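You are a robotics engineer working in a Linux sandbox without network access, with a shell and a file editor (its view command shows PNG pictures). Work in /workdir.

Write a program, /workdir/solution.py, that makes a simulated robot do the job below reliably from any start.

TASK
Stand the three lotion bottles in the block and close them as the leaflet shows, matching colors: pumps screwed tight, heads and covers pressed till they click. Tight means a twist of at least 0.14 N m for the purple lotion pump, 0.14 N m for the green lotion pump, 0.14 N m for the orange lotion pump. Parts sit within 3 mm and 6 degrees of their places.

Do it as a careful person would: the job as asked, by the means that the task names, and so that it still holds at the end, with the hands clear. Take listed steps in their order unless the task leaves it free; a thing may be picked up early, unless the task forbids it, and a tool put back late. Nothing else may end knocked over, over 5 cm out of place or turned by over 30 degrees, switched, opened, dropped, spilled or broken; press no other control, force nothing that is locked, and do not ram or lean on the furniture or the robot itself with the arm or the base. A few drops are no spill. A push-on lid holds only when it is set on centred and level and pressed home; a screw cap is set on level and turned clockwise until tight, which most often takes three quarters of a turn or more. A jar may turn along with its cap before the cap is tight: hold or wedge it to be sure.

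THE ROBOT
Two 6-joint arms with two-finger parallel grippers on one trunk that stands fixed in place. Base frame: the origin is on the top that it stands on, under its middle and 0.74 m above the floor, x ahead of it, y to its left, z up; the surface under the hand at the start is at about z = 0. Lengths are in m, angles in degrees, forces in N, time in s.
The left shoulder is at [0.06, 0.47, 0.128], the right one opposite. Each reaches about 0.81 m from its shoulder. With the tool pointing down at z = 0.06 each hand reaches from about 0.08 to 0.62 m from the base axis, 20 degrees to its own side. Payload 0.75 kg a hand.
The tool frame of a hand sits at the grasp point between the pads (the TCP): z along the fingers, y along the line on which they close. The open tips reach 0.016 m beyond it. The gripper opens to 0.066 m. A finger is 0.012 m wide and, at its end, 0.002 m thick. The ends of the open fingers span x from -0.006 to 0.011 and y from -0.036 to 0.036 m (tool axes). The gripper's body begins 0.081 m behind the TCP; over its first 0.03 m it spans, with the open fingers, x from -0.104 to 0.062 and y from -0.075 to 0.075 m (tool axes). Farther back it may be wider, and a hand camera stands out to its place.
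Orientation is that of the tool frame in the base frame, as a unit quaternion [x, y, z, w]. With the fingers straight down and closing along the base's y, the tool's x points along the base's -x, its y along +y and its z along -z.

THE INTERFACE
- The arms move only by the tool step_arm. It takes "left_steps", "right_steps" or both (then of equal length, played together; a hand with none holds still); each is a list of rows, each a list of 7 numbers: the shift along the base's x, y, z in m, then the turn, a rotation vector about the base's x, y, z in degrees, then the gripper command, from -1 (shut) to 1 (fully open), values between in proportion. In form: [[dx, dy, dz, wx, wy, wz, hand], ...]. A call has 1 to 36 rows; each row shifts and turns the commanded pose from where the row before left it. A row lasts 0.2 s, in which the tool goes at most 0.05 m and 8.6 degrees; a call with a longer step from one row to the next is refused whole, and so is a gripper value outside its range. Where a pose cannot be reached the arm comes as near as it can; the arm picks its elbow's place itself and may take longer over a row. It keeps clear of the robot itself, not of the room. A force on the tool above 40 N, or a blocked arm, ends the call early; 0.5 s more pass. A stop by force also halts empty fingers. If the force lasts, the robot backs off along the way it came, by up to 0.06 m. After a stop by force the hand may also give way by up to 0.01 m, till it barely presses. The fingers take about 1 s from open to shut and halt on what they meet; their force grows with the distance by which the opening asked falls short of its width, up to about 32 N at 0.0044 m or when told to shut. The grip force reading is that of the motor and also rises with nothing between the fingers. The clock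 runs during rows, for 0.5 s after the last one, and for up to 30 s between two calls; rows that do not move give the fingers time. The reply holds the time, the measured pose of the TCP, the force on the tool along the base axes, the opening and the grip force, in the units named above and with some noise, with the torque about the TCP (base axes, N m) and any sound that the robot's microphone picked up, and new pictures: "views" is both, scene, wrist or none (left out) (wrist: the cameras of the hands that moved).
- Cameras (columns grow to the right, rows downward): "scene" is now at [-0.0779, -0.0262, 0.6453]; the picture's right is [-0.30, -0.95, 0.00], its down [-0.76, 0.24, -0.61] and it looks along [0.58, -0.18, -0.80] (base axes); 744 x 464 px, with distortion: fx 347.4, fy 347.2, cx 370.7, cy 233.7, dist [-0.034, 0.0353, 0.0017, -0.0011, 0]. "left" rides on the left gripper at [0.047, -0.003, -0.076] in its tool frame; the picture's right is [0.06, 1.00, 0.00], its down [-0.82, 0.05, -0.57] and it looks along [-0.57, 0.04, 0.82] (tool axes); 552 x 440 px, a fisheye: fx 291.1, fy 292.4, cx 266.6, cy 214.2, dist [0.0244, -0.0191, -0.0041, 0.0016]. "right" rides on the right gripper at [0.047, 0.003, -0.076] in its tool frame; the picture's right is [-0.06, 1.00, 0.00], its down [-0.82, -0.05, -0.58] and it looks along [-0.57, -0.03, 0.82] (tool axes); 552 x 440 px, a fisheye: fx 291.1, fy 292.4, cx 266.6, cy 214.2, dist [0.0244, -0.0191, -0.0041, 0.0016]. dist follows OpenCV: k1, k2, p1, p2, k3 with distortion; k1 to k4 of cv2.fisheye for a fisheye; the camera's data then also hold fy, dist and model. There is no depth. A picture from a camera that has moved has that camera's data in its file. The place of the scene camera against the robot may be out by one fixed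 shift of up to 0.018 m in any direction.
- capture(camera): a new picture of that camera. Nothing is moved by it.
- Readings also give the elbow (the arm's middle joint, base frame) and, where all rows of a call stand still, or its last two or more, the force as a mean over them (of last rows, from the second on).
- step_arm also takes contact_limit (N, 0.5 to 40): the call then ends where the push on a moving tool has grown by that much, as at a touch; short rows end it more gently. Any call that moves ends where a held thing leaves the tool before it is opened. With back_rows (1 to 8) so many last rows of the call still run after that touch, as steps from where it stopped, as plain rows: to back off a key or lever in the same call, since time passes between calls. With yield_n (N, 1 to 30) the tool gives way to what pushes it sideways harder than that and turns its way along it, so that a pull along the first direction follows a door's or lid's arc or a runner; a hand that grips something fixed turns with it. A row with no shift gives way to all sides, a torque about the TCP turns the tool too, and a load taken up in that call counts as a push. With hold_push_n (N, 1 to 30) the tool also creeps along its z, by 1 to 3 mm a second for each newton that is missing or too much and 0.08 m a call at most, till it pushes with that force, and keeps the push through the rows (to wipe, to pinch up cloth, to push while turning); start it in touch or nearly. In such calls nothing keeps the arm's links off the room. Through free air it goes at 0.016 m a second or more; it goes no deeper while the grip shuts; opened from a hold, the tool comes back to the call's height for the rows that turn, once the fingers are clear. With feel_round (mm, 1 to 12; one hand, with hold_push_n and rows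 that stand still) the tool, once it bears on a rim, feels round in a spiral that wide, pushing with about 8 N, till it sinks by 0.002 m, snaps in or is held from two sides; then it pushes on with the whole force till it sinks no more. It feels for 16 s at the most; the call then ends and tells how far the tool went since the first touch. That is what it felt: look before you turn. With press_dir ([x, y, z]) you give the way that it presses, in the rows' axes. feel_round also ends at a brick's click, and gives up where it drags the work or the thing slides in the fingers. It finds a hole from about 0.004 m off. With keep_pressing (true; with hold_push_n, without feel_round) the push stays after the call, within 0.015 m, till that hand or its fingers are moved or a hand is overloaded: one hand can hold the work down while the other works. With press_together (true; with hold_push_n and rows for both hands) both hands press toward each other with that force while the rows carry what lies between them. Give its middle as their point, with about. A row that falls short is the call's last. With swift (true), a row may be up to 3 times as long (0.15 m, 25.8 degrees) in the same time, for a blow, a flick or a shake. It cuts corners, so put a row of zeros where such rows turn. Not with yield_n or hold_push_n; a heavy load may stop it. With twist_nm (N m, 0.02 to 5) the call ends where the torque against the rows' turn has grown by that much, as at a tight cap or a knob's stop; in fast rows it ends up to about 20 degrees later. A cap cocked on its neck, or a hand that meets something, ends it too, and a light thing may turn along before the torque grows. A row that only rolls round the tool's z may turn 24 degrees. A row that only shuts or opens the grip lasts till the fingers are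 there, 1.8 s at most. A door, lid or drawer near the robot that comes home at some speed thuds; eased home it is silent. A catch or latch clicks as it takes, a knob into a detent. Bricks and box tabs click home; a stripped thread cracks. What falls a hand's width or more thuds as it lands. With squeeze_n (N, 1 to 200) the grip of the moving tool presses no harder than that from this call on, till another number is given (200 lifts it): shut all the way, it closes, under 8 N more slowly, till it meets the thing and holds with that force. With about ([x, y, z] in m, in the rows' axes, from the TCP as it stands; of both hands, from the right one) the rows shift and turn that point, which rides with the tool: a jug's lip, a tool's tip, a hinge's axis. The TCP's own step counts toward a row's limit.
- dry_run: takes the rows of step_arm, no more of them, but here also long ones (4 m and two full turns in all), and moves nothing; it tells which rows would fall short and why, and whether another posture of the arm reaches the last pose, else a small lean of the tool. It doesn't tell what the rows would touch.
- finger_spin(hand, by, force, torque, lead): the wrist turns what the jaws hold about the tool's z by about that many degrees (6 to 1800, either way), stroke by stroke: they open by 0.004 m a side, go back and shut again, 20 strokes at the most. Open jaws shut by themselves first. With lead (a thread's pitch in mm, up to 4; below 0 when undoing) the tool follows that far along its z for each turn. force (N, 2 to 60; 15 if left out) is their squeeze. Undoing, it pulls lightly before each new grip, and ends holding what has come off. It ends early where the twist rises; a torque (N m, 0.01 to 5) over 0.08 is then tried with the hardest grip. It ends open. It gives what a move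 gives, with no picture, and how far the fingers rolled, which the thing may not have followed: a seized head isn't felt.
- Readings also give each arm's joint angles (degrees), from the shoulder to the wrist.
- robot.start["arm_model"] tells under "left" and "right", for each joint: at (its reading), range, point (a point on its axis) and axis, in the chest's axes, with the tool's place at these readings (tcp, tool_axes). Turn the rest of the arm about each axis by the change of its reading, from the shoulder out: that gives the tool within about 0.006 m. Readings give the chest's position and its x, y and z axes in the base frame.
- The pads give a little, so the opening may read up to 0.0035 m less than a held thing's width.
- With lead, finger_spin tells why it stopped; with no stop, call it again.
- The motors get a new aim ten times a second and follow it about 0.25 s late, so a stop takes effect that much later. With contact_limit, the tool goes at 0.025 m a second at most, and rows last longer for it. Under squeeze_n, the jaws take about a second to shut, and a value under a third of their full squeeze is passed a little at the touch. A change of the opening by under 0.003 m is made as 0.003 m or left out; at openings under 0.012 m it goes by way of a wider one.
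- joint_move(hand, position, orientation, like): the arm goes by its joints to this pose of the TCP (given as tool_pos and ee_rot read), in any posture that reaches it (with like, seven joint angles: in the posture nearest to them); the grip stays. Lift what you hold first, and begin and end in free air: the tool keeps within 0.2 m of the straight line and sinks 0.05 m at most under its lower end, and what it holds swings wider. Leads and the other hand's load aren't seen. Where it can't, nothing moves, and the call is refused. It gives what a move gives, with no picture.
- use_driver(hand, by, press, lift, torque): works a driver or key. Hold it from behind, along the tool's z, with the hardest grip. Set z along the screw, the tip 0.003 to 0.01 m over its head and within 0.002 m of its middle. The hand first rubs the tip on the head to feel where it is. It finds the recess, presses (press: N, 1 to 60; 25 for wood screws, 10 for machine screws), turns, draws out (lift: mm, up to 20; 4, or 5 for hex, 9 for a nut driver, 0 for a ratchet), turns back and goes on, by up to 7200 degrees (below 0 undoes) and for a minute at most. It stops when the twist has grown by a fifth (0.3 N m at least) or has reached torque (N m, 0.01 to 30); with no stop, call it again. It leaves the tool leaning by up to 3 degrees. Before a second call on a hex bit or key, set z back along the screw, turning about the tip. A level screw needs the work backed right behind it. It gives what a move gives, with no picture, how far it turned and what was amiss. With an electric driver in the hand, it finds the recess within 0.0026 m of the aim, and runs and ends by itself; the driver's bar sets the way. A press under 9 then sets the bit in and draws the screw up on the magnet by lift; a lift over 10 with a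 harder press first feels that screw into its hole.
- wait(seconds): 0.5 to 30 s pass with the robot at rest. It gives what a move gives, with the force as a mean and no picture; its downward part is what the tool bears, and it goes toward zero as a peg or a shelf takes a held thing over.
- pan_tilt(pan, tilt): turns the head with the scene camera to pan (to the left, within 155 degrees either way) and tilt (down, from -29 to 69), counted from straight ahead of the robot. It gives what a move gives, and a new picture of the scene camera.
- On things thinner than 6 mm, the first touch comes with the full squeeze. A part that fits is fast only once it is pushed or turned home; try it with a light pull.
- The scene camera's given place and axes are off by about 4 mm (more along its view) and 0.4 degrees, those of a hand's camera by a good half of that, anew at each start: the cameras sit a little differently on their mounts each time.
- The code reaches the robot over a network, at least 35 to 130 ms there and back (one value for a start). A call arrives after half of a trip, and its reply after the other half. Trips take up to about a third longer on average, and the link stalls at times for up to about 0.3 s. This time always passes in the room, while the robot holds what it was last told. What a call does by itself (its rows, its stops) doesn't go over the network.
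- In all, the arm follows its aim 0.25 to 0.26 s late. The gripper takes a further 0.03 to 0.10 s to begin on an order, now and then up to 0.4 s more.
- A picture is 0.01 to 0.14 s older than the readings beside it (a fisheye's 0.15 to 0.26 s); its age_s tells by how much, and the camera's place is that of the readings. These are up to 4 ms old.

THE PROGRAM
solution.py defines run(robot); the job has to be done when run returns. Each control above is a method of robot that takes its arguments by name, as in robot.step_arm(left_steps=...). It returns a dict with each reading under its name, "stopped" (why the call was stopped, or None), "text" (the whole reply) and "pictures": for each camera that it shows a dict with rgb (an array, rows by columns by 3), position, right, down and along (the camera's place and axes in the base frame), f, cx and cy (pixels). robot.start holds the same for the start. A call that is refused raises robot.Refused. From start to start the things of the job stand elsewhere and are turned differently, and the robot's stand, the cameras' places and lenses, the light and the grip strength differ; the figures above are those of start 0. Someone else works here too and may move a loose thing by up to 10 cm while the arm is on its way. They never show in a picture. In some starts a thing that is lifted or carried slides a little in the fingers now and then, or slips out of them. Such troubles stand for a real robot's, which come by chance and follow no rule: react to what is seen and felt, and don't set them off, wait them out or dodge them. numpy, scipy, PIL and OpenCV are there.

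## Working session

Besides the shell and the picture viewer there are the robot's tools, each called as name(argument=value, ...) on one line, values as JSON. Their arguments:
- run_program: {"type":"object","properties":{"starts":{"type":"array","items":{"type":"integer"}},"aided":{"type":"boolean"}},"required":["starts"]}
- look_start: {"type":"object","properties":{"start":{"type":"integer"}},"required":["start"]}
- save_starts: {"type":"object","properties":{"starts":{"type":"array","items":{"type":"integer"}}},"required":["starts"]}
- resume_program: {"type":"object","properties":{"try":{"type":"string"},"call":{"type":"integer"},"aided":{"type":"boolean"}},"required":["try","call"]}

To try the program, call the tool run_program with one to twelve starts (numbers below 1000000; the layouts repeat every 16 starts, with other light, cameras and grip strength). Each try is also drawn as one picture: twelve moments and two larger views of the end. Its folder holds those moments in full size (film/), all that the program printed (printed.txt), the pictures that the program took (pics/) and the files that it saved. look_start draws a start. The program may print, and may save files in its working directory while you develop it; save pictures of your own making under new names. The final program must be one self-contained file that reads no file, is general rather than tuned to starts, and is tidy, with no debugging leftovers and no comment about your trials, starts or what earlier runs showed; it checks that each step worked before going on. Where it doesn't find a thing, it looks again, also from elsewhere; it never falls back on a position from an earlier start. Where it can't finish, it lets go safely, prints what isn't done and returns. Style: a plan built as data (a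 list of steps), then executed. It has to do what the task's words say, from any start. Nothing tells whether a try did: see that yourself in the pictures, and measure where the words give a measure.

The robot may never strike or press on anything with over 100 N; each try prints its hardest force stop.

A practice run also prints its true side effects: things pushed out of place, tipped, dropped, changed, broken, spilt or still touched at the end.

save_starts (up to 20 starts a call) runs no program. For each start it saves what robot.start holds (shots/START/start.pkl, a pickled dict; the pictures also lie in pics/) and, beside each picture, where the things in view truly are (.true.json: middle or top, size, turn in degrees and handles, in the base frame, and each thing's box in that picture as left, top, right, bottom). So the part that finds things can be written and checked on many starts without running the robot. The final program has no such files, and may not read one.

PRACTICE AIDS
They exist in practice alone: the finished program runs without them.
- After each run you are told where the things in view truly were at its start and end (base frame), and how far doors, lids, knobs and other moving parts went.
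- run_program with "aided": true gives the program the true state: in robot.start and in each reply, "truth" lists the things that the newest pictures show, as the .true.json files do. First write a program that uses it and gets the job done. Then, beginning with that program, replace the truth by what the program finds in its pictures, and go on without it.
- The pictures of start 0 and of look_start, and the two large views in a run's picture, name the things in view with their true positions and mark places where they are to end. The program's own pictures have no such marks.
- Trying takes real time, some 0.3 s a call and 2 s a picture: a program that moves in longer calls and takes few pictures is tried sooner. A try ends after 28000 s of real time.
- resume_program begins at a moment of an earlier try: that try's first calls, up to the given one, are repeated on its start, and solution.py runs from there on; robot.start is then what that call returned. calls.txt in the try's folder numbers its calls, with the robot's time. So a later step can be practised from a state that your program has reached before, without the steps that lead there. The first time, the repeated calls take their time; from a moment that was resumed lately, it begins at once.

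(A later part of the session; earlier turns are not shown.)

```bash
cd /workdir && ls && cat build.sh && wc -l src/*.py dev/notes.py dev/tail.py && ls runs | tail -5
```

```text
__pycache__
build.sh
dev
exp
mkexp.sh
pics
runs
shots
solution.py
src
start0
tmp
#!/bin/bash
# build.sh [final]
cd /workdir; cat src/[a-g]_*.py > solution.py
[ "$1" = final ] || cat dev/notes.py dev/tail.py >> solution.py
python3 -m py_compile solution.py && wc -l solution.py
   140 src/a_math.py
   177 src/b_camera.py
   320 src/c_fixtures.py
   332 src/d_parts.py
   186 src/e_arm.py
   369 src/f_plan.py
   560 src/g_steps.py
    36 dev/notes.py
    46 dev/tail.py
  2166 total
027_start56
027_start57
027_start59
027_start60
027_start61
```

```bash
cd /workdir && cat src/a_math.py src/b_camera.py
```

```text
"""Stands three lotion bottles in their block and closes them with pump, head and cover."""
import contextlib
import functools
import itertools
from dataclasses import dataclass

import cv2
import numpy as np
from scipy import ndimage
from scipy.spatial.transform import Rotation

# ---------------------------------------------------------------- poses (4 x 4 matrices; m, rad)

DEG = np.pi / 180
X, Y, Z = np.eye(3)


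def rot(vector):
    return cv2.Rodrigues(np.asarray(vector, float))[0]


def rotvec(matrix):
    return Rotation.from_matrix(matrix).as_rotvec()


def pose(place=(0, 0, 0), turn=None):
    T = np.eye(4)
    T[:3, 3] = place
    if turn is not None:
        T[:3, :3] = turn
    return T


def inv(T):
    return pose(-T[:3, 3] @ T[:3, :3], T[:3, :3].T)


def carry(T, points):
    return np.asarray(points, float) @ T[:3, :3].T + T[:3, 3]


def carry_each(T, point):
    return T[..., :3, :3] @ point + T[..., :3, 3]


def shifted(T, by):
    return pose(T[:3, 3] + by, T[:3, :3])


def nudged(T, twist):
    """T turned about its own origin by twist[:3] and shifted by twist[3:], in outer axes."""
    return pose(T[:3, 3] + twist[3:], rot(twist[:3]) @ T[:3, :3])


def twist_between(A, B):
    return np.r_[rotvec(B[:3, :3] @ A[:3, :3].T), B[:3, 3] - A[:3, 3]]


def norm(v):
    return np.sqrt(np.einsum("...i,...i", v, v))


def unit(v):
    return v / (norm(v)[..., None] + 1e-12)


def wrap(angle):
    return (angle + np.pi) % (2 * np.pi) - np.pi


def turn_onto(a, b):
    """The shortest rotation that takes direction a to direction b."""
    axis = np.cross(a, b)
    if norm(axis) < 1e-9:
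        axis = np.cross(a, X if abs(a[0]) < 0.9 else Y) * 1e-9
    return rot(unit(axis * 1e6) * np.arctan2(norm(axis), a @ b))


def downward(yaw, lean=0.0):
    """Tool axes with the fingers down, leaning by `lean` toward the heading `yaw`."""
    return rot(Z * yaw) @ rot(Y * (np.pi - lean))


# ---------------------------------------------------------------- arm kinematics

HANDS = ("left", "right")
SIDE = {"left": -1.0, "right": 1.0}
SHOULDER = {h: np.array([0.06, -0.47 * s, 0.1279]) for h, s in SIDE.items()}
UPPER_ARM, FOREARM, HAND_LENGTH = np.hypot(0.3, 0.06), 0.3, 0.1997
CRANK = np.arctan2(0.06, 0.3)


def chain(hand, q):
    """Shoulder, elbow and wrist, the six joint axes and the tool pose at joint angles q."""
    s = SIDE[hand]
    waist = rot(Z * s * q[0])
    forearm = waist @ rot(Y * (q[1] + q[2]))
    rolled = forearm @ rot(Z * s * q[3])
    tool = rolled @ rot(Y * q[4]) @ rot(Z * s * q[5])
    elbow = SHOULDER[hand] + UPPER_ARM * waist @ [np.sin(q[1] + CRANK), 0, np.cos(q[1] + CRANK)]
    wrist = elbow + FOREARM * forearm[:, 2]
    points = np.array([SHOULDER[hand], SHOULDER[hand], elbow, wrist, wrist, wrist])
    axes = np.array([s * Z, waist[:, 1], waist[:, 1], s * forearm[:, 2], rolled[:, 1], s * tool[:, 2]])
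    return points, axes, pose(wrist + HAND_LENGTH * tool[:, 2], tool)


def forward(hand, q):
    return chain(hand, q)[2]


def jacobian(hand, q):
    """Rows: the tool's turn, then its shift, for each joint (columns)."""
    points, axes, T = chain(hand, q)
    return np.c_[axes, np.cross(axes, T[:3, 3] - points)].T


def inverse(hand, T, flipped=False):
    """Joint angles for one tool pose or a stack of them; NaN where out of reach."""
    s = SIDE[hand]
    R = T[..., :3, :3]
    w = T[..., :3, 3] - HAND_LENGTH * R[..., 2] - SHOULDER[hand]
    d = np.where(norm(w) < UPPER_ARM + FOREARM - 1e-4, np.maximum(norm(w), 0.01), np.nan)
    heading = np.arctan2(w[..., 1], w[..., 0])
    slope = np.arctan2(norm(w[..., :2]), w[..., 2])
    upper = slope - np.arccos((UPPER_ARM ** 2 + d * d - FOREARM ** 2) / (2 * UPPER_ARM * d)) - CRANK
    fore = slope + np.arccos((FOREARM ** 2 + d * d - UPPER_ARM ** 2) / (2 * FOREARM * d))
    ch, sh, cf, sf = np.cos(heading), np.sin(heading), np.cos(fore), np.sin(fore)
    back = np.stack([ch * cf, sh * cf, -sf, -sh, ch, 0 * ch, ch * sf, sh * sf, cf], -1)
    M = back.reshape(R.shape) @ R
    k = -1.0 if flipped else 1.0
    return np.stack([s * heading, upper, fore - upper,
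                     s * np.arctan2(k * M[..., 1, 2], k * M[..., 0, 2]),
                     k * np.arccos(np.clip(M[..., 2, 2], -1, 1)),
                     s * np.arctan2(k * M[..., 2, 1], -k * M[..., 2, 0])], -1)


def inverse_near(hand, T, like):
    both = [inverse(hand, T, flipped) for flipped in (False, True)]
    return min(both, key=lambda q: np.abs(q - like).sum())


# ---------------------------------------------------------------- solids

@dataclass
class Solid:
    """A box, or a cylinder along its z, given by its pose and half sizes."""
    T: np.ndarray
    half: np.ndarray
    round: bool = False
    colour: str = None

    def placed(self, T, colour=None):
        return Solid(T @ self.T, self.half, self.round, colour)

    def distance(self, points):
        p = np.abs((points - self.T[:3, 3]) @ self.T[:3, :3])
        if self.round:
            d = [norm(p[..., :2]) - self.half[0], p[..., 2] - self.half[2]]
        else:
            d = [p[..., i] - self.half[i] for i in range(3)]
        return np.sqrt(sum(np.maximum(x, 0) ** 2 for x in d)) + np.minimum(functools.reduce(np.maximum, d), 0)

    def hides(self, eye, points):
        """Which sight lines from the eye to the points pass through the solid."""
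        a = (eye - self.T[:3, 3]) @ self.T[:3, :3]
        d = (points - eye) @ self.T[:3, :3] + 1e-12
        half = self.half - 0.0004
        near, far = (-half * np.sign(d) - a) / d, (half * np.sign(d) - a) / d
        if self.round:
            square = (d[:, :2] ** 2).sum(1)
            middle = -d[:, :2] @ a[:2] / square
            reach = middle ** 2 - (a[:2] @ a[:2] - half[0] ** 2) / square
            reach = np.sign(reach) * np.sqrt(np.abs(reach))
            near[:, :2], far[:, :2] = (middle - reach)[:, None], (middle + reach)[:, None]
        near, far = near.max(1), far.min(1)
        return (near < far) & (far > 0) & (near < 1)


def box(middle, half):
    return Solid(pose(middle), np.array(half, float))


def cylinder(radius, low, high):
    return Solid(pose((0, 0, (low + high) / 2)), np.array([radius, radius, (high - low) / 2]), True)


def in_the_way(solids, eye, middle, radius):
    """The solids that may hide something within the radius of a point."""
    line = np.linspace(middle, eye, int(norm(eye - middle) / 0.01) + 2)
    return [s for s in solids if s.distance(line).min() < radius + 0.005]


# ---------------------------------------------------------------- pictures

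COLOURS = ("purple", "green", "orange")
HUES = {"purple": (264, 16, (0.10, 0.22, 0.30, 0.38)), "green": (138, 20, (0.10, 0.18, 0.24, 0.33)),
        "orange": (27, 8, (0.12, 0.25, 0.48, 0.60))}
FINGER_SECTIONS = ((0.016, -0.002, 0.008, 0.0, 0.003), (0.0, -0.006, 0.011, 0.001, 0.010),
                   (-0.025, -0.016, 0.018, 0.003, 0.021), (-0.040, -0.022, 0.022, 0.004, 0.026),
                   (-0.048, -0.026, 0.029, 0.005, 0.028), (-0.058, -0.027, 0.026, 0.005, 0.029),
                   (-0.075, -0.026, 0.022, 0.005, 0.040))


def sample(image, uv):
    """Bilinear lookup at an array of pixel positions."""
    flat = uv.reshape(-1, 2).astype(np.float32)
    padded = np.vstack([flat, np.zeros((256 - len(flat) % 256, 2), np.float32)]).reshape(-1, 256, 2)
    values = cv2.remap(image, padded, None, cv2.INTER_LINEAR, borderMode=cv2.BORDER_REPLICATE)
    return values.reshape((-1,) + image.shape[2:])[:len(flat)].reshape(uv.shape[:-1] + image.shape[2:])


def ramp(value, low, high):
    return np.clip((value - low) / (high - low), 0, 1)


class View:
    """A picture with its lens and the camera's pose T."""

    def __init__(self, camera, picture, q=None):
        self.camera, self.q = camera, q
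        self.fisheye, self.dist = picture["model"] == "fisheye", picture["dist"]
        self.focal = np.array([picture["f"], picture["fy"]])
        self.centre = np.array([picture["cx"], picture["cy"]])
        u, _, vt = np.linalg.svd(np.array([picture["right"], picture["down"], picture["along"]], float).T)
        self.T = self.read = pose(picture["position"], u @ vt)
        self.image = cv2.GaussianBlur(picture["rgb"].astype(np.float32), (0, 0), 0.7)
        self.usable = np.zeros(self.image.shape[:2], bool)
        self.usable[4:-4, 4:-4] = True
        if self.fisheye:
            rows, columns = np.indices(self.usable.shape)
            self.usable &= np.hypot(columns - self.centre[0], rows - self.centre[1]) < 1.04 * self.focal[0]
        self.framed, self.screens = self.usable.copy(), []

    @property
    def eye(self):
        return self.T[:3, 3]

    def lens(self, p):
        """Pixels of points given in the camera's axes."""
        d = self.dist
        if self.fisheye:
            r = np.hypot(p[..., 0], p[..., 1]) + 1e-12
            angle = np.arctan2(r, p[..., 2])
            a2 = np.minimum(angle * angle, 2.0)
            xy = p[..., :2] * (angle * (1 + a2 * (d[0] + a2 * (d[1] + a2 * (d[2] + a2 * d[3])))) / r)[..., None]
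        else:
            xy = np.clip(p[..., :2] / np.maximum(p[..., 2:], 1e-6), -3, 3)
            r2 = (xy * xy).sum(-1, keepdims=True)
            skew = np.array([d[3], d[2]])
            xy = xy * (1 + r2 * (d[0] + r2 * (d[1] + r2 * d[4])) + 2 * (xy @ skew)[..., None]) + r2 * skew
        return xy * self.focal + self.centre

    def project(self, points):
        return self.lens((points - self.eye) @ self.T[:3, :3])

    def pixels_per_metre(self, point):
        return self.focal[0] / norm(point - self.eye)

    def at(self, image, uv):
        rows, columns = image.shape[:2]
        return image[np.clip(uv[..., 1] + 0.5, 0, rows - 1).astype(int),
                     np.clip(uv[..., 0] + 0.5, 0, columns - 1).astype(int)]

    def sees(self, points, solids=()):
        seen = self.at(self.usable, self.project(points))
        for solid in (*self.screens, *solids):
            seen[seen] = ~solid.hides(self.eye, points[seen])
        return seen

    def gradient(self, points, normals):
        """How far each point's image moves along its image normal per metre of shift."""
        moved = self.project(points[:, None] + 1e-5 * np.eye(3)) - self.project(points)[:, None]
        return (moved * normals[:, None]).sum(2) / 1e-5

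    def mask_fingers(self, tool, width):
        mask = np.zeros(self.usable.shape, np.uint8)
        for side in (-1, 1):
            rings = np.array([[[x, side * (width / 2 + y), z] for x in np.linspace(x0, x1, 5) for y in (y0, y1)]
                              for z, x0, x1, y0, y1 in FINGER_SECTIONS])
            uv = self.project(carry(tool, rings)).astype(np.int32)
            for pair in zip(uv, uv[1:]):
                cv2.fillConvexPoly(mask, cv2.convexHull(np.vstack(pair)), 1)
        gap = cv2.distanceTransform(1 - mask, cv2.DIST_L2, 3)
        black = (self.image.max(2) < 60) & (np.ptp(self.image, 2) < 14) & (gap < 22)
        dark = cv2.dilate(black.astype(np.uint8), np.ones((5, 5)))
        self.usable = self.framed & (gap > 5) & (dark == 0)

    def find_colours(self, white):
        """Per pixel and colour: how surely it belongs to a thing of that colour, 0 to 255."""
        self.white = white.astype(np.float32)
        hue, saturation, value = cv2.split(cv2.cvtColor(self.image / self.white, cv2.COLOR_RGB2HSV))
        saturation = saturation * value / (value + 3)
        self.tint = {}
        for colour, (middle, span, levels) in HUES.items():
            fit = ramp(np.abs(hue - middle), span + 12, span) * np.interp(saturation, levels, (0, 0.3, 0.3, 1))
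            self.tint[colour] = (255 * fit).astype(np.uint8)

    def tint_at(self, colour, uv):
        return sample(self.tint[colour], uv) / 255.0


def edge_offsets(view, uv, normals, reach, weigh):
    """The strongest edge on each search line: its offset in pixels and its strength."""
    steps = np.arange(-reach - 1, reach + 1.01, 0.5)
    line = uv[:, None] + steps[:, None] * normals[:, None]
    along = 1.2 * normals[:, None, ::-1] * [1, -1]
    profile = (sample(view.image, line - along) + sample(view.image, line) + sample(view.image, line + along)) / 3
    change, steps, line = profile[:, 2:] - profile[:, :-2], steps[1:-1], line[:, 1:-1]
    size = norm(change) / np.sqrt(3)
    score = np.zeros_like(size)
    score[:, 1:-1] = (size[:, 1:-1] >= size[:, :-2]) & (size[:, 1:-1] > size[:, 2:])
    score *= weigh(line, change, size) * np.exp(-0.5 * (steps / (0.8 * reach)) ** 2)
    rows, best = np.arange(len(uv)), np.clip(score.argmax(1), 1, len(steps) - 2)
    a, b, c = (size[rows, best + k] for k in (-1, 0, 1))
    offsets = steps[best] + 0.5 * np.clip(0.5 * (a - c) / (a - 2 * b + c - 1e-9), -0.5, 0.5)
    return offsets, score[rows, best] * np.exp(0.5 * (steps[best] / (0.8 * reach)) ** 2)
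```

```bash
cd /workdir && cat src/c_fixtures.py
```

```text
# ---------------------------------------------------------------- block, board, rack and leaflet

TABLE = box((0.3, 0, -0.1), (1, 1, 0.1003))
BOARD_TOP, BOARD_HALF = 0.010, (0.1592, 0.3292)
POCKET_FLOOR, POCKET_TOP, POCKET_INNER, POCKET_OUTER = 0.0207, 0.0445, 0.02175, 0.0296
POCKETS = {colour: np.array([0.0082, y, POCKET_FLOOR]) for colour, y in zip(COLOURS, (0.085, 0.0, -0.085))}
PATCH_X, PATCH_HALF = -0.0358, (0.009, 0.026)
RACK_TOP = 0.0766
LEAFLET = pose(turn=rot(Y * 26.8 * DEG)) @ pose((0, 0, 0.1485))


def outline_edges(T, half, step, polarity, far_side_only=False):
    """Samples of a rectangle's edges: point, tangent, outward, polarity (+1: brighter outside), flag."""
    rows = []
    for axis, sign in itertools.product((0, 1), (-1, 1)):
        out, tangent = sign * T[:3, axis], T[:3, 1 - axis]
        n = max(2, round(2 * half[1 - axis] / step))
        for s in (np.arange(n) + 0.5) / n * 2 - 1:
            point = T[:3, 3] + out * half[axis] + tangent * s * (half[1 - axis] - 0.002)
            rows.append([*point, *tangent, *out, polarity, far_side_only])
    return np.array(rows, float)


def block_model():
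    edges = [outline_edges(pose((0, 0, POCKET_FLOOR)), (0.0496, 0.1318), 0.008, 0)]
    solids = [box((0, 0, 0.015), (0.0496, 0.1318, 0.0057))]
    wall, rise = (POCKET_OUTER - POCKET_INNER) / 2, (POCKET_TOP - POCKET_FLOOR) / 2
    for floor in POCKETS.values():
        edges += [outline_edges(pose(floor + 2 * rise * Z), [POCKET_OUTER] * 2, 0.005, 1, True),
                  outline_edges(pose(floor), [POCKET_OUTER] * 2, 0.005, 1),
                  outline_edges(pose(floor), [POCKET_INNER] * 2, 0.005, -1),
                  outline_edges(pose((PATCH_X, *floor[1:])), PATCH_HALF, 0.005, 0)]
        for way in (X, -X, Y, -Y):
            half = np.where(way != 0, wall, [POCKET_OUTER, POCKET_OUTER, rise])
            solids.append(box(floor + way * (POCKET_INNER + wall) + rise * Z, half))
    return np.vstack(edges), solids


FIXTURES = {
    "block": block_model(),
    "board": (outline_edges(pose((0, 0, BOARD_TOP)), BOARD_HALF, 0.012, -1),
              [box((0, 0, 0.0004), (*BOARD_HALF, BOARD_TOP))]),
    "rack": (np.vstack([outline_edges(pose((0, 0, RACK_TOP)), (0.115, 0.022), 0.008, 0),
                        outline_edges(pose((0, 0, BOARD_TOP + 0.002)), (0.115, 0.030), 0.012, 0)]),
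             [box((0, 0, RACK_TOP - 0.005), (0.115, 0.022, 0.005)), box((0, 0, 0.011), (0.115, 0.030, 0.0015)),
              box((0.1135, 0, 0.043), (0.002, 0.022, 0.033)), box((-0.1135, 0, 0.043), (0.002, 0.022, 0.033))]),
    "leaflet": (outline_edges(LEAFLET @ pose(turn=rot(Y * 90 * DEG)), (0.1485, 0.21), 0.02, -1),
                [Solid(LEAFLET @ pose((0.02, 0, 0)), np.array([0.022, 0.21, 0.15]))]),
}


def flat_pose(place):
    return pose((place[0], place[1], 0), rot(Z * place[2]))


def place_edges(edges, T):
    turned = (edges[:, :9].reshape(-1, 3, 3) @ T[:3, :3].T).reshape(-1, 9)
    return np.c_[turned[:, :3] + T[:3, 3], turned[:, 3:], edges[:, 9:]]


def image_normals(view, edges):
    uv = view.project(edges[:, :3])
    normals = unit(view.project(edges[:, :3] + 5e-4 * edges[:, 3:6]) - uv)[:, ::-1] * [-1, 1]
    outward = view.project(edges[:, :3] + 5e-4 * edges[:, 6:9]) - uv
    return uv, normals * np.where((outward * normals).sum(1) < 0, -1, 1)[:, None]


def edge_maps(view, size, bins=16):
    """Per direction of rising brightness: how near each pixel is to such an edge."""
    grey = np.sqrt(view.image.mean(2))
    gx, gy = cv2.Sobel(grey, -1, 1, 0) / 8, cv2.Sobel(grey, -1, 0, 1) / 8
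    strength, angle = np.minimum(np.hypot(gx, gy) / 0.35, 1) * view.usable, np.arctan2(gy, gx)
    maps = []
    for k in range(bins):
        near = (strength * np.maximum(np.cos(angle - 2 * np.pi * k / bins), 0) ** 12).astype(np.float32)
        near = cv2.GaussianBlur(cv2.dilate(near, np.ones((size, size))), (0, 0), size / 2)
        maps.append((near - 0.6 * cv2.blur(near, (41, 41))) * view.usable)
    return np.array(maps)


def edge_support(view, maps, uv, normals, polarity):
    bins = len(maps)
    k = np.round(np.arctan2(normals[..., 1], normals[..., 0]) * bins / (2 * np.pi)).astype(int)
    rows = np.clip(uv[..., 1] + 0.5, 0, maps.shape[1] - 1).astype(int)
    columns = np.clip(uv[..., 0] + 0.5, 0, maps.shape[2] - 1).astype(int)
    rising, falling = maps[k % bins, rows, columns], maps[(k + bins // 2) % bins, rows, columns]
    return np.where(polarity > 0, rising, np.where(polarity < 0, falling, np.maximum(rising, falling)))


def search_fixture(view, name, taken=()):
    """The likeliest places (x, y, yaw) of a fixture in an overview picture, best first."""
    maps, edges, cache = edge_maps(view, 3), FIXTURES[name][0][::2], {}
    cell = 0.005
    margin = int(norm(edges[:, :2]).max() / cell) + 2
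    xs, ys = np.arange(0.1, 0.66, cell), np.arange(-0.4, 0.4, cell)
    grid = np.stack(np.meshgrid(xs[0] + cell * np.arange(-margin, len(xs) + margin),
                                ys[0] + cell * np.arange(-margin, len(ys) + margin), indexing="ij"), -1)

    def level(z):
        return np.dstack([grid, np.full(grid.shape[:2], z)])

    def support(edge):
        """How well the picture shows such an edge at each cell of the grid."""
        key = tuple(edge[2:10].round(3))
        if key not in cache:
            rows = np.tile(edge[:9], (grid.size // 2, 1))
            rows[:, :3] = level(edge[2]).reshape(-1, 3)
            found = edge_support(view, maps, *image_normals(view, rows), edge[9])
            found[found > 0] *= view.sees(rows[found > 0, :3], taken)
            cache[key] = found.reshape(grid.shape[:2]).astype(np.float32)
        return cache[key]

    def window(image, offset):
        i, j = np.round(offset[:2] / cell).astype(int) + margin
        return image[i:i + len(xs), j:j + len(ys)]

    patches = {c: view.tint_at(c, view.project(level(POCKET_FLOOR))) for c in COLOURS if name == "block"}
    yaws = np.arange(*{"block": (-180, 180, 3), "leaflet": (-21, 22, 2)}.get(name, (-90, 90, 2))) * DEG
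    scores = np.zeros((len(yaws), len(xs), len(ys)), np.float32)
    for score, yaw in zip(scores, yaws):
        T, rounded = flat_pose((0, 0, yaw)), flat_pose((0, 0, round(yaw * 12 / np.pi) * np.pi / 12))
        for edge, alike in zip(place_edges(edges, T), place_edges(edges, rounded)):
            score += window(support(alike), edge) / len(edges)
        for colour, along in itertools.product(patches, (-0.018, 0, 0.018)):
            score += window(patches[colour], carry(T, [PATCH_X, POCKETS[colour][1] + along, 0])) / 25
    places = []
    for _ in range(5):
        k, i, j = np.unravel_index(scores.argmax(), scores.shape)
        places.append(np.array([xs[i], ys[j], yaws[k]]))
        scores[max(k - 2, 0):k + 3, max(i - 2, 0):i + 3, max(j - 2, 0):j + 3] = -1
    return places


class Calibration:
    """A Kalman filter over the arms' errors and the fixtures' places, fed by edges in pictures.

    Per arm: six joint offsets, a twist of its base and a twist of its camera's mount."""

    ARM = np.r_[np.array([1.5, 1, 1, 4, 3, 4]) * DEG, [0.5 * DEG] * 3, 0.008, 0.008, 0.004,
                [0.25 * DEG] * 3, [0.0025] * 3]
    STRAY = {True: np.repeat([0.08 * DEG, 0.0004], 3), False: np.repeat([1.0 * DEG, 0.014], 3)}
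    START = {"left": 0, "right": 18, **{name: 36 + 3 * i for i, name in enumerate(FIXTURES)}}

    def __init__(self):
        self.x = np.zeros(36 + 3 * len(FIXTURES))
        self.P = np.diag(np.r_[self.ARM, self.ARM, np.ones(3 * len(FIXTURES))] ** 2)
        self.found = []
        self.white = {}

    def errors(self, hand, x=None):
        return (self.x if x is None else x)[self.START[hand]:][:18].reshape(3, 6)

    def base(self, hand, x=None):
        return nudged(pose(SHOULDER[hand]), self.errors(hand, x)[1]) @ pose(-SHOULDER[hand])

    def tool(self, hand, q, x=None):
        return self.base(hand, x) @ forward(hand, q + self.errors(hand, x)[0])

    def joints(self, hand, T):
        return inverse(hand, inv(self.base(hand)) @ T) - self.errors(hand)[0]

    def camera(self, view, x=None):
        if view.camera not in HANDS:
            return view.read
        mount = nudged(np.eye(4), self.errors(view.camera, x)[2])
        return self.tool(view.camera, view.q, x) @ mount @ inv(forward(view.camera, view.q)) @ view.read

    def place(self, name, x=None):
        return flat_pose((self.x if x is None else x)[self.START[name]:])

    def put(self, name, place):
        i = slice(self.START[name], self.START[name] + 3)
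        self.x[i], self.P[i], self.P[:, i] = place, 0, 0
        self.P[i, i] = np.diag([0.01, 0.01, 3 * DEG]) ** 2
        self.found = [n for n in self.found if n != name] + [name]

    def forget(self, hand):
        i = slice(self.START[hand], self.START[hand] + 18)
        self.x[i], self.P[i], self.P[:, i] = 0, 0, 0
        self.P[i, i] = np.diag(self.ARM ** 2)

    def loosen(self, name, shift, turn):
        i = slice(self.START[name], self.START[name] + 3)
        self.P[i, i] += np.diag([shift, shift, turn]) ** 2

    def drift(self, hand):
        """Allows for the play in an arm's joints, and for nudges to block and rack, between two pictures."""
        joints = self.START[hand] + np.arange(6)
        self.P[joints, joints] += (0.02 * DEG) ** 2
        for name in ("block", "rack"):
            self.loosen(name, 0.0003, 0.1 * DEG)

    def solids(self, names=None, x=None):
        return [s.placed(self.place(n, x)) for n in self.found if names is None or n in names
                for s in FIXTURES[n][1]]

    def visible_edges(self, view, x, others):
        """Edge samples in view; the last column holds their fixture's index in the state."""
        names = [n for n in self.found if n != "leaflet"]
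        edges = np.vstack([np.insert(place_edges(FIXTURES[n][0], self.place(n, x)), 11, self.START[n], 1)
                           for n in names])
        facing = ((edges[:, :3] - view.eye) * edges[:, 6:9]).sum(1) < 0
        edges = edges[view.sees(edges[:, :3]) & ~(facing & (edges[:, 10] > 0))]
        return edges[view.sees(edges[:, :3], self.solids(names, x) + list(others))]

    def camera_jacobian(self, view, x):
        """Twist of the camera per unit of each state and of the picture's own stray twist."""
        J = np.c_[np.zeros((6, len(self.x))), np.eye(6)]
        if view.camera in HANDS:
            T = self.camera(view, x)
            for i in self.START[view.camera] + np.arange(18):
                J[:, i] = twist_between(T, self.camera(view, x + 1e-5 * (np.arange(len(x)) == i))) / 1e-5
        return J

    def guesses(self, view, others):
        """Twists of a poorly known camera under which the fixtures' edges line up best."""
        edges = self.visible_edges(view, self.x, others)[::2]
        steps = np.arange(-10.5, 10.6, 1.5) * DEG
        turns = np.array([w for w in itertools.product(steps, repeat=3) if norm(np.array(w)) < 11 * DEG])
        R = Rotation.from_rotvec(turns).as_matrix()
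        pivot = carry(view.T, [0, 0.08, -0.07])
        eyes = pivot + R @ (view.eye - pivot)
        uv = view.lens((edges[:, :3] - eyes[:, None]) @ (R @ view.T[:3, :3]))
        normals = image_normals(view, edges)[1]
        scores = edge_support(view, edge_maps(view, 5), uv, normals, edges[:, 9]).sum(1)
        for _ in range(4):
            i = scores.argmax()
            scores[norm(turns - turns[i]) < 2.7 * DEG] = -np.inf
            yield np.r_[turns[i], eyes[i] - view.eye]

    def align(self, view, guess, reaches, others):
        """Iterated update from one picture: state, covariance, edges and whether each was met."""
        n = len(self.x)
        prior = np.r_[self.x, np.zeros(6)]
        weight = np.diag(np.r_[np.zeros(n), self.STRAY[view.camera in HANDS] ** -2])
        weight[:n, :n] = np.linalg.inv(self.P)
        x, H, met = np.r_[self.x, guess], weight, np.zeros(0, bool)
        for reach in reaches:
            view.T = nudged(self.camera(view, x), x[n:])
            edges = self.visible_edges(view, x, others)
            if len(edges) < 12:
                return prior, self.P, edges, np.zeros(len(edges), bool)

            def weigh(line, change, size):
                wrong = change.sum(2) * edges[:, 9:10] < 0
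                return np.minimum(size * np.where(wrong, 0.1, 1), 25) * view.at(view.usable, line)

            uv, normals = image_normals(view, edges)
            offsets, strength = edge_offsets(view, uv, normals, reach, weigh)
            g, index = view.gradient(edges[:, :3], normals), edges[:, 11].astype(int)
            J = -np.c_[np.cross(edges[:, :3] - view.eye, g), g] @ self.camera_jacobian(view, x)
            rows = np.arange(len(edges))
            J[rows, index], J[rows, index + 1] = g[:, 0], g[:, 1]
            J[rows, index + 2] = g[:, 1] * (edges[:, 0] - x[index]) - g[:, 0] * (edges[:, 1] - x[index + 1])
            step = np.zeros(n + 6)
            for _ in range(3):
                miss = offsets - J @ step
                w = (strength > 4) * np.minimum(strength / 15, 1) / (1 + (miss / (0.3 * reach)) ** 2) ** 2
                w = w / (0.6 * reach) ** 2
                H = J.T @ (J * w[:, None]) + weight
                step += np.linalg.solve(H, J.T @ (w * miss) - weight @ (x + step - prior))
            x, met = x + step, (strength > 4) & (np.abs(offsets - J @ step) < 1)
        view.T = nudged(self.camera(view, x), x[n:])
        return x, np.linalg.inv(H)[:n, :n], edges, met

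    def update(self, view, others=(), keep=True):
        """Sets the view's pose from the fixtures in it. Returns the share of edges met, per fixture."""
        view.T = self.camera(view)
        J = self.camera_jacobian(view, self.x)[:, :len(self.x)]
        doubt = np.sqrt(np.trace((J @ self.P @ J.T)[:3, :3]))
        if doubt > 1.2 * DEG and len(self.visible_edges(view, self.x, others)) > 24:
            tries = [self.align(view, g, (8, 6, 4, 3, 2, 2), others) for g in list(self.guesses(view, others))]
        else:
            wide = view.camera not in HANDS or doubt > 0.4 * DEG
            tries = [self.align(view, np.zeros(6), (8, 6, 4, 3, 2, 2) if wide else (4, 3, 2), others)]
        x, P, edges, met = max(tries, key=lambda t: t[3].sum())
        view.aligned = met.sum() >= (160 if doubt > 2.5 * DEG else 30) and met.mean() > 0.4
        view.T = nudged(self.camera(view, x), x[-6:]) if view.aligned else self.camera(view)
        if view.aligned and keep:
            self.x, self.P = x[:-6], (P + P.T) / 2
        return {n: met[edges[:, 11] == self.START[n]] for n in self.found}

    def balance(self, view):
        """Finds the view's colours, taking the board as white."""
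        pixels = view.image[::4, ::4][view.usable[::4, ::4]]
        if "board" in self.found:
            grid = np.array(list(itertools.product(np.linspace(-1, 1, 20), np.linspace(-1, 1, 40), [0])))
            points = carry(self.place("board"), grid * [*BOARD_HALF, 0] * 0.95 + BOARD_TOP * Z)
            pixels = sample(view.image, view.project(points[view.sees(points)]))
        pixels = pixels[(pixels.min(1) > 90) & (pixels.max(1) < 250) & (pixels.min(1) > 0.7 * pixels.max(1))]
        if len(pixels) > 60:
            self.white[view.camera] = np.median(pixels / pixels.mean(1, keepdims=True), 0)
        view.find_colours(self.white.get(view.camera, np.ones(3)))

    def confirm_fixture(self, view, name):
        """Whether the overview shows a known fixture about where it was."""
        if name not in self.found or name == "leaflet":
            return name in self.found
        if name != "board":
            self.loosen(name, 0.002, DEG)
        return self.update(view, keep=False)[name].mean() > 0.45

    def find_fixture(self, view, name):
        """Searches the overview for a fixture; the candidate whose edges are met best wins."""
        taken = self.solids(["block"]) if name == "rack" else []
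        x, P, T, best = self.x.copy(), self.P.copy(), view.T, None
        for place in search_fixture(view, name, taken):
            self.x, self.P = x.copy(), P.copy()
            self.put(name, place)
            if name == "leaflet":
                return True
            met = self.update(view)[name]
            if view.aligned and (best is None or met.sum() > 1.1 * best[0]):
                best = met.sum(), self.x, self.P, view.T
        _, self.x, self.P, view.T = best or (0, x, P, T)
        if best is None:
            self.found.remove(name)
        return best is not None
```

```bash
cd /workdir && cat src/d_parts.py
```

```text
# ---------------------------------------------------------------- the parts

@dataclass
class Shape:
    """A kind of part. Its z points up when it is assembled; a bottle's label looks along -x."""
    coloured: list
    pale: list
    grips: list  # height on the axis, reach of the finger tips beyond it, width; the first serves to assemble
    squeeze: float = 200
    weight: float = 0.0

    def __post_init__(self):
        self.solids = self.coloured + self.pale
        self.half, self.round = self.coloured[0].half, self.coloured[0].round
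        self.edges = np.vstack([np.insert(solid_edges(s), 13, i, 1) for i, s in enumerate(self.solids)])
        self.balls = self.edges[::3, [0, 1, 2, 12]]
        self.radius = norm(self.balls).max()
        self.bottom, self.top = (self.edges[:, 2] - self.edges[:, 12]).min(), (self.edges[:, 2] + self.edges[:, 12]).max()


def solid_edges(solid):
    """Samples of the lines that can outline a solid: point, tangent, both faces' normals, rounding."""
    r, _, h = solid.half
    sides, low, high = (24, 0.0005, min(0.001, r / 4)) if solid.round else (4, 0.004, 0.004)
    rows, count = [], max(2, round(h / 0.002))
    for k in range(sides):
        out, along = rot(Z * 2 * np.pi * k / sides).T[:2]
        beside = rot(Z * 2 * np.pi / sides) @ out
        corner = (r - low) * (unit(out + beside) if solid.round else out + beside)
        rows += [[*corner + z * Z, *Z, *out, *beside, low] for z in (h - high) * ((2 * np.arange(count) + 1) / count - 1)]
        for end, bevel in ((-1, low), (1, high)) if r > 0.005 or k % 2 == 0 else ():
            rows += [[*(r - bevel) * (out + s * along) + end * (h - bevel) * Z, *along, *out, *end * Z, bevel]
                     for s in ([0] if solid.round else np.linspace(-0.9, 0.9, 9))]
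    rows = np.array(rows)
    return np.c_[carry(solid.T, rows[:, :3]), rows[:, 3:]]


SHAPES = {
    "bottle": Shape([box((0, 0, 0), (0.021, 0.021, 0.035)), cylinder(0.0113, 0.035, 0.0502)], [],
                    [(0.011, 0.010, 0.042)], squeeze=22, weight=1.25),
    "pump": Shape([cylinder(0.015, -0.00925, 0.0096), cylinder(0.0118, 0.0096, 0.01525)],
                  [cylinder(0.0034, 0.01525, 0.02775), cylinder(0.0048, -0.0255, -0.00925),
                   cylinder(0.0018, -0.06725, -0.0255)],
                  [(0.0, 0.006, 0.030), (0.0245, 0.006, 0.007), (-0.021, 0.007, 0.010), (-0.04, 0.007, 0.004),
                   (-0.058, 0.007, 0.004)]),
    "head": Shape([cylinder(0.0085, -0.0085, 0.0085)], [], [(0.0005, 0.0043, 0.017)]),
    "cover": Shape([cylinder(0.015, -0.017, 0.017)], [], [(0.002, 0.008, 0.030)]),
}
FLIP = pose(turn=rot(X * np.pi))


@dataclass(eq=False)
class Part:
    colour: str
    kind: str
    T: np.ndarray = None
    quality: float = 0.0
    gap: float = np.inf  # how far it has yet to go down on its seat
    failures: int = 0
    done: bool = False

    def __str__(self):
        return f"{self.colour} {self.kind}"

    @property
    def shape(self):
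        return SHAPES[self.kind]

    @property
    def middle(self):
        return self.T[:3, 3]

    @property
    def upright(self):
        return self.T[2, 2] > np.cos(15 * DEG)

    @property
    def solids(self):
        if self.T is None:
            return []
        return [s.placed(self.T, self.colour) for s in self.shape.coloured] + [s.placed(self.T) for s in self.shape.pale]


def outline(part, T, view, solids):
    """The part's visible edge samples: point, tangent, outward, paleness, whether its colour is on both sides."""
    shape, eye, edges = part.shape, carry(inv(T), view.eye), part.shape.edges
    sight = unit(eye - edges[:, :3])
    first, second = (sight * edges[:, 6:9]).sum(1), (sight * edges[:, 9:12]).sum(1)
    pale, sharp = edges[:, 13] >= len(shape.coloured), (edges[:, 6:9] * edges[:, 9:12]).sum(1) < 0.5
    within = sharp & (np.minimum(first, second) > 0.2) & ~pale
    chosen = within | ((first > 0) != (second > 0))
    edges, within, pale, sight = edges[chosen], within[chosen], pale[chosen], sight[chosen]
    between, across = unit(edges[:, 6:9] + edges[:, 9:12]), unit(np.cross(edges[:, 3:6], sight))
    outward = np.where(within[:, None], between, across * np.sign((across * between).sum(1, keepdims=True)))
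    points, seen = edges[:, :3] + edges[:, 12:13] * outward, np.ones(len(edges), bool)
    for i, solid in enumerate(shape.solids if len(shape.solids) > 1 else []):
        seen &= ~solid.hides(eye, points) | (edges[:, 13] == i)
        if i < len(shape.coloured):
            within |= solid.hides(eye, points + 0.001 * outward - 0.1 * sight) & (edges[:, 13] != i)
    rows = place_edges(np.c_[points, edges[:, 3:6], outward, pale, within, edges[:, 11:]][seen], T)
    rows = rows[view.sees(rows[:, :3] + 0.0015 * unit(view.eye - rows[:, :3]), solids)]
    beyond = rows[:, :3] + 0.001 * rows[:, 6:9]
    for solid in (s for s in solids if s.colour == part.colour):
        rows[solid.hides(view.eye, 2 * beyond - view.eye), 10] = 1
    return rows


def measure(part, T, view, solids, reach):
    """Searches for the part's edges: Jacobian by its twist, offsets (m), strength, resolution, edges."""
    edges = outline(part, T, view, solids)
    if len(edges) < 6:
        return None
    uv, normals = image_normals(view, edges)
    scale, pale, within = view.pixels_per_metre(T[:3, 3]), edges[:, 9:10] > 0, edges[:, 10:11] > 0

    def weigh(line, change, size):
        inner, outer = (view.tint_at(part.colour, line + k * normals[:, None]) for k in (-1.7, 1.7))
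        border = np.maximum(inner - outer, 0) + 0.5 * np.minimum(inner, 0.3) * (outer < 0.5)
        rim = np.maximum(np.where(change.sum(2) < 0, 0.5, 0.2), within * (outer - inner))
        trust = np.where(pale, rim, np.where(within, 0.4 * ramp(np.maximum(inner, outer), 0, 0.3), border))
        return trust * np.minimum(size / 12, 1) * (1 + size / 100) * view.at(view.usable, line)

    offsets, strength = edge_offsets(view, uv, normals, max(2, round(reach * scale)), weigh)
    g = view.gradient(edges[:, :3], normals)
    size = norm(g)
    g = g / size[:, None]
    return np.c_[np.cross(edges[:, :3] - T[:3, 3], g), g], offsets / size, np.minimum(strength, 1), size, edges


def spread(turn, shift, axes=np.eye(3)):
    """The information matrix of a twist with these deviations (degrees, m) along the given axes."""
    sigma = np.r_[np.broadcast_to(turn, 3) * DEG, np.broadcast_to(shift, 3)]
    both = np.kron(np.eye(2), axes)
    return both @ np.diag(sigma ** -2) @ both.T


def fit(part, T, views, solids, prior, reaches=(0.005, 0.004, 0.003, 0.002, 0.0015, 0.001)):
    """Fits the part's outline to the views, from T. Returns the pose and how well it fits, 0 to 1."""
    start, quality = T, 0.0
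    alike = [s for s in solids if s.colour == part.colour and s.distance(T[:3, 3]) < 0.12]
    others = [s for s in solids if s.colour != part.colour]
    hiding = [alike + in_the_way(others, view.eye, T[:3, 3], part.shape.radius + reaches[0]) for view in views]
    for reach in reaches:
        found = [m for view, screens in zip(views, hiding) if (m := measure(part, T, view, screens, reach))]
        if not found:
            return T, 0.0
        J, offsets, strength, scale, edges = (np.concatenate(column) for column in zip(*found))
        width, step, gone = 0.4 * reach + 0.5 / scale, np.zeros(6), twist_between(start, T)
        for _ in range(4):
            miss = offsets - J @ step
            w = strength / (1 + (miss / width) ** 2) ** 2 / (2 * width) ** 2
            step += np.linalg.solve(J.T @ (J * w[:, None]) + prior, J.T @ (w * miss) - prior @ (gone + step))
        T = nudged(T, step)
        met = np.exp(-0.5 * ((offsets - J @ step) / (0.0003 + 0.2 * reach + 0.4 / scale)) ** 2) * strength
        worth = np.array([1, 0.4, 0.8])[edges[:, 9:11].sum(1).astype(int)] * np.minimum(scale, 1500)
        quality = float(met @ np.minimum(scale, 1500) / (worth.sum() + 4000))
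    return T, quality


def best_views(point, views, solids, count):
    """The sharpest views that show the neighbourhood of a point."""
    cloud = point + 0.011 * np.vstack([np.eye(3), -np.eye(3)[:2]])
    worth = [v.sees(cloud, in_the_way(solids, v.eye, point, 0.011)).mean() * v.pixels_per_metre(point) for v in views]
    return [views[i] for i in np.argsort(worth)[::-1][:count] if worth[i] > 100]


def face_colours(T, points, normal, view, solids):
    """The colours at points on a face of a part and this view's worth, which is 0 if it sees them badly."""
    points = carry(T, points)
    facing = unit(view.eye - points.mean(0)) @ T[:3, :3] @ normal
    if facing < 0.25 or not view.sees(points, in_the_way(solids, view.eye, T[:3, 3], 0.04)).all():
        return None, 0.0
    return sample(view.image, view.project(points)), facing ** 2 * view.pixels_per_metre(T[:3, 3]) / 1000


def label_sign(part, T, view, solids):
    """Above 0 if the face along -x of T shows the white label over its coloured foot; and the view's worth."""
    points = [[-0.021, y, z] for z in (0.003, 0.009, 0.015, -0.014, -0.018, -0.022) for y in (-0.009, 0, 0.009)]
    colours, worth = face_colours(T, points, -X, view, solids)
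    if not worth:
        return 0.0, 0.0
    label, foot = (np.median(c / c.mean(1, keepdims=True), 0) / view.white - 1 for c in np.split(colours + 1, 2))
    return 4 * (0.55 - label @ foot / (foot @ foot + 1e-6)), worth


def bore_sign(part, T, view, solids):
    """Above 0 if the end along -z of T is a hollow, unevenly dark, and not a flat face; and the view's worth."""
    points = [rot(Z * k * np.pi / 6) @ [r, 0, -1] * part.shape.half for r in (0.2, 0.45, 0.7) for k in range(12)]
    colours, worth = face_colours(T, points, -Z, view, solids)
    if not worth:
        return 0.0, 0.0
    dark, bright = np.percentile(colours.max(1), [10, 85]) + 2
    body = np.percentile(sample(view.image, view.project(carry(T, 0.7 * part.shape.balls[:, :3]))).max(1), 70) + 2
    return 4 * np.log(bright / dark / 1.3) + 2 * np.log(0.35 * body / dark), worth


def orient(part, views, solids):
    """Turns the part's frame to its label or open end. Returns how clear the choice was."""
    if part.kind == "pump":
        return 1.0
    if part.kind == "bottle":
        options, sign = [part.T @ pose(turn=rot(Z * k * np.pi / 2)) for k in range(4)], label_sign
    else:
        options, sign = [part.T, part.T @ FLIP], bore_sign
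    signs, worths = np.array([[sign(part, T, view, solids) for view in views] for T in options]).transpose(2, 0, 1)
    scores = (np.clip(signs, -1, 1) * worths).sum(1) / (worths.sum(1) + 0.15)
    part.T = options[scores.argmax()]
    return float(np.diff(np.sort(scores))[-1])


VOXEL = 0.005
VOXELS = np.stack(np.meshgrid(np.arange(-0.02, 0.64, VOXEL), np.arange(-0.5, 0.5, VOXEL),
                              np.arange(0.003, 0.15, VOXEL), indexing="ij"), -1).astype(np.float32)


def colour_votes(views, solids):
    """Per colour and voxel: the share of the views that show that colour there."""
    points = VOXELS.reshape(-1, 3)
    hits = np.zeros(len(points), np.float32)
    for view in views:
        strong = (np.max(list(view.tint.values()), 0) > 100) & view.usable
        for i in range(0, len(points), 50000):
            hits[i:i + 50000] += view.at(strong, view.project(points[i:i + 50000]))
    index = np.nonzero(hits >= 2)[0]
    for solid in solids:
        index = index[solid.distance(points[index]) > 0.002]
    tints, weights = np.zeros((2, len(COLOURS), len(index)))
    for view in views:
        uv = view.project(points[index])
        weight = view.sees(points[index], solids) * np.minimum(view.pixels_per_metre(points[index]) / 1000, 1)
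        tint = np.array([view.tint_at(colour, uv) for colour in COLOURS])
        tints += weight * tint
        weights += weight * (1 - 0.8 * (tint.max(0) - tint))
    votes = np.zeros((len(COLOURS), len(points)), np.float32)
    votes[:, index] = ramp(tints / (weights + 0.35), 0.35, 0.75)
    return dict(zip(COLOURS, votes.reshape(-1, *VOXELS.shape[:3])))


def blobs(votes, size, count):
    """The middles of the clearest lumps of about this size in the votes."""
    inner, outer = (ndimage.gaussian_filter(votes, k * size / VOXEL, mode="constant") for k in (0.27, 0.6))
    score = inner - outer
    peaks = np.argwhere((score == ndimage.maximum_filter(score, 5)) & (score > 0.05))
    return [VOXELS[tuple(p)].astype(float) for p in sorted(peaks, key=lambda p: -score[tuple(p)])[:count]]


def support_height(point, solids):
    """The height of the first surface below a point."""
    line = np.linspace(point, point * [1, 1, 0], 200)
    inside = np.min([s.distance(line) for s in solids], 0) < 0
    return line[inside.argmax(), 2] if inside.any() else 0.0


def resting_poses(part, middle, floor):
    """The ways in which the part may stand or lie near a point, to start a fit from."""
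    turns = {"bottle": 8, "pump": 16}.get(part.kind, 4)
    options = [rot(Z * yaw * DEG) for yaw in ((0, 30, 60) if part.kind == "bottle" else (0,))]
    options += [rot(Z * k * np.pi / max(turns / 2, 4)) @ rot(Y * np.pi / 2) for k in range(turns)]
    if part.kind == "pump":
        options += [rot(Z * k * np.pi / 4) @ rot(Y * slope * DEG) for k in range(8) for slope in (78, 123)]
    for R in options:
        height = np.abs(R[2]) @ part.shape.half if abs(R[2, 2]) > 0.9 else part.shape.half[0]
        yield pose(np.r_[middle[:2] - 0.003 * R[:2, 2] * (len(part.shape.solids) > 1), floor + height], R)


def tumbled_poses(part, middle):
    """The part around a point, leaning every way."""
    for slope, count in ((22, 5), (45, 9), (68, 12), (112, 12), (135, 9), (158, 5), (180, 1)):
        for k, roll in itertools.product(range(count), (0,) if part.shape.round else (0, 30, 60)):
            yield pose(middle, rot(Z * 2 * np.pi * k / count) @ rot(Y * slope * DEG) @ rot(Z * roll * DEG))


def fit_near(part, middle, views, solids, tumbled=False):
    """The best pose of the part around a point, and its quality."""
    views = best_views(middle, views, solids, 6)
    if tumbled:
        starts, prior = tumbled_poses(part, middle), spread(8, 0.008)
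    else:
        starts, prior = resting_poses(part, middle, support_height(middle, solids)), spread((1, 1, 6), (0.01, 0.01, 0.0006))
    fits = [fit(part, T, views[:4], solids, prior, (0.007, 0.005, 0.003)) for T in starts]
    fits = [fit(part, T, views, solids, spread(10, 0.01), (0.003, 0.002, 0.0015, 0.001))
            for T, _ in sorted(fits, key=lambda f: -f[1])[:4]]
    T, quality = max(fits, key=lambda f: f[1])
    return T, quality * (1 if rests(part, T, solids) else 0.75) * (0.9 if tumbled else 1)


def rests(part, T, solids):
    """Whether the part at T lies on something, neither floating nor sunk in."""
    balls = part.shape.balls
    points = carry(T, balls[:, :3])
    gaps = np.min([s.distance(points) for s in solids], 0) - balls[:, 3]
    lowered = np.min([s.distance(points - 0.003 * Z) for s in solids], 0) - balls[:, 3]
    return ((lowered < 0.001) & (lowered < gaps - 0.002)).any() and np.percentile(gaps, 3) > -0.003


def fit_again(part, T, views, solids):
    """Fits the part near a known pose. A bottle's neck is left out where a pump may be on it."""
    if part.kind == "bottle" and T[2, 2] > 0.9:
        solids = [*solids, cylinder(0.015, 0.0355, 0.06).placed(T, part.colour)]
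    return fit(part, T, best_views(T[:3, 3], views, solids, 6), solids, spread(8, 0.005))


def candidates(part, seat, middles, views, solids):
    """Poses of the part with their qualities: on its seat, around the middles, askew on its seat, tumbled."""

    def from_seat(rise, turn):
        T, quality = fit_again(part, seat @ pose(rise * Z, rot(turn * 9 * DEG)), views, solids)
        return T, quality * (quality > 0.5)

    yield from_seat(0, 0 * Z)
    yield from (fit_near(part, middle, views, solids) for middle in middles)
    yield from itertools.starmap(from_seat, itertools.product((0.005, 0.014, 0.024), (0 * Z, X, -X, Y, -Y)))
    yield from (fit_near(part, middle, views, solids, True) for middle in middles[:3] if part.quality < 0.55)


def find_parts(seats, views, solids):
    """Finds each part on its seat or anywhere on the table; where one is not found, its pose is None."""
    votes, solids = colour_votes(views, solids), [TABLE, *solids]
    sizes = {"bottle": 0.05, "cover": 0.03, "pump": 0.026, "head": 0.017}
    for kind, size in sizes.items():
        for part in (p for p in seats if p.kind == kind):
            part.T, part.quality = None, 0.0
            for T, quality in candidates(part, seats[part], blobs(votes[part.colour], size, 6), views, solids):
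                if quality > max(part.quality, 0.3):
                    part.T, part.quality = T, quality
                if part.quality > 0.65:
                    break
            for solid in part.solids:
                votes[part.colour][solid.distance(VOXELS) < 0.005] = 0
            solids += part.solids
```

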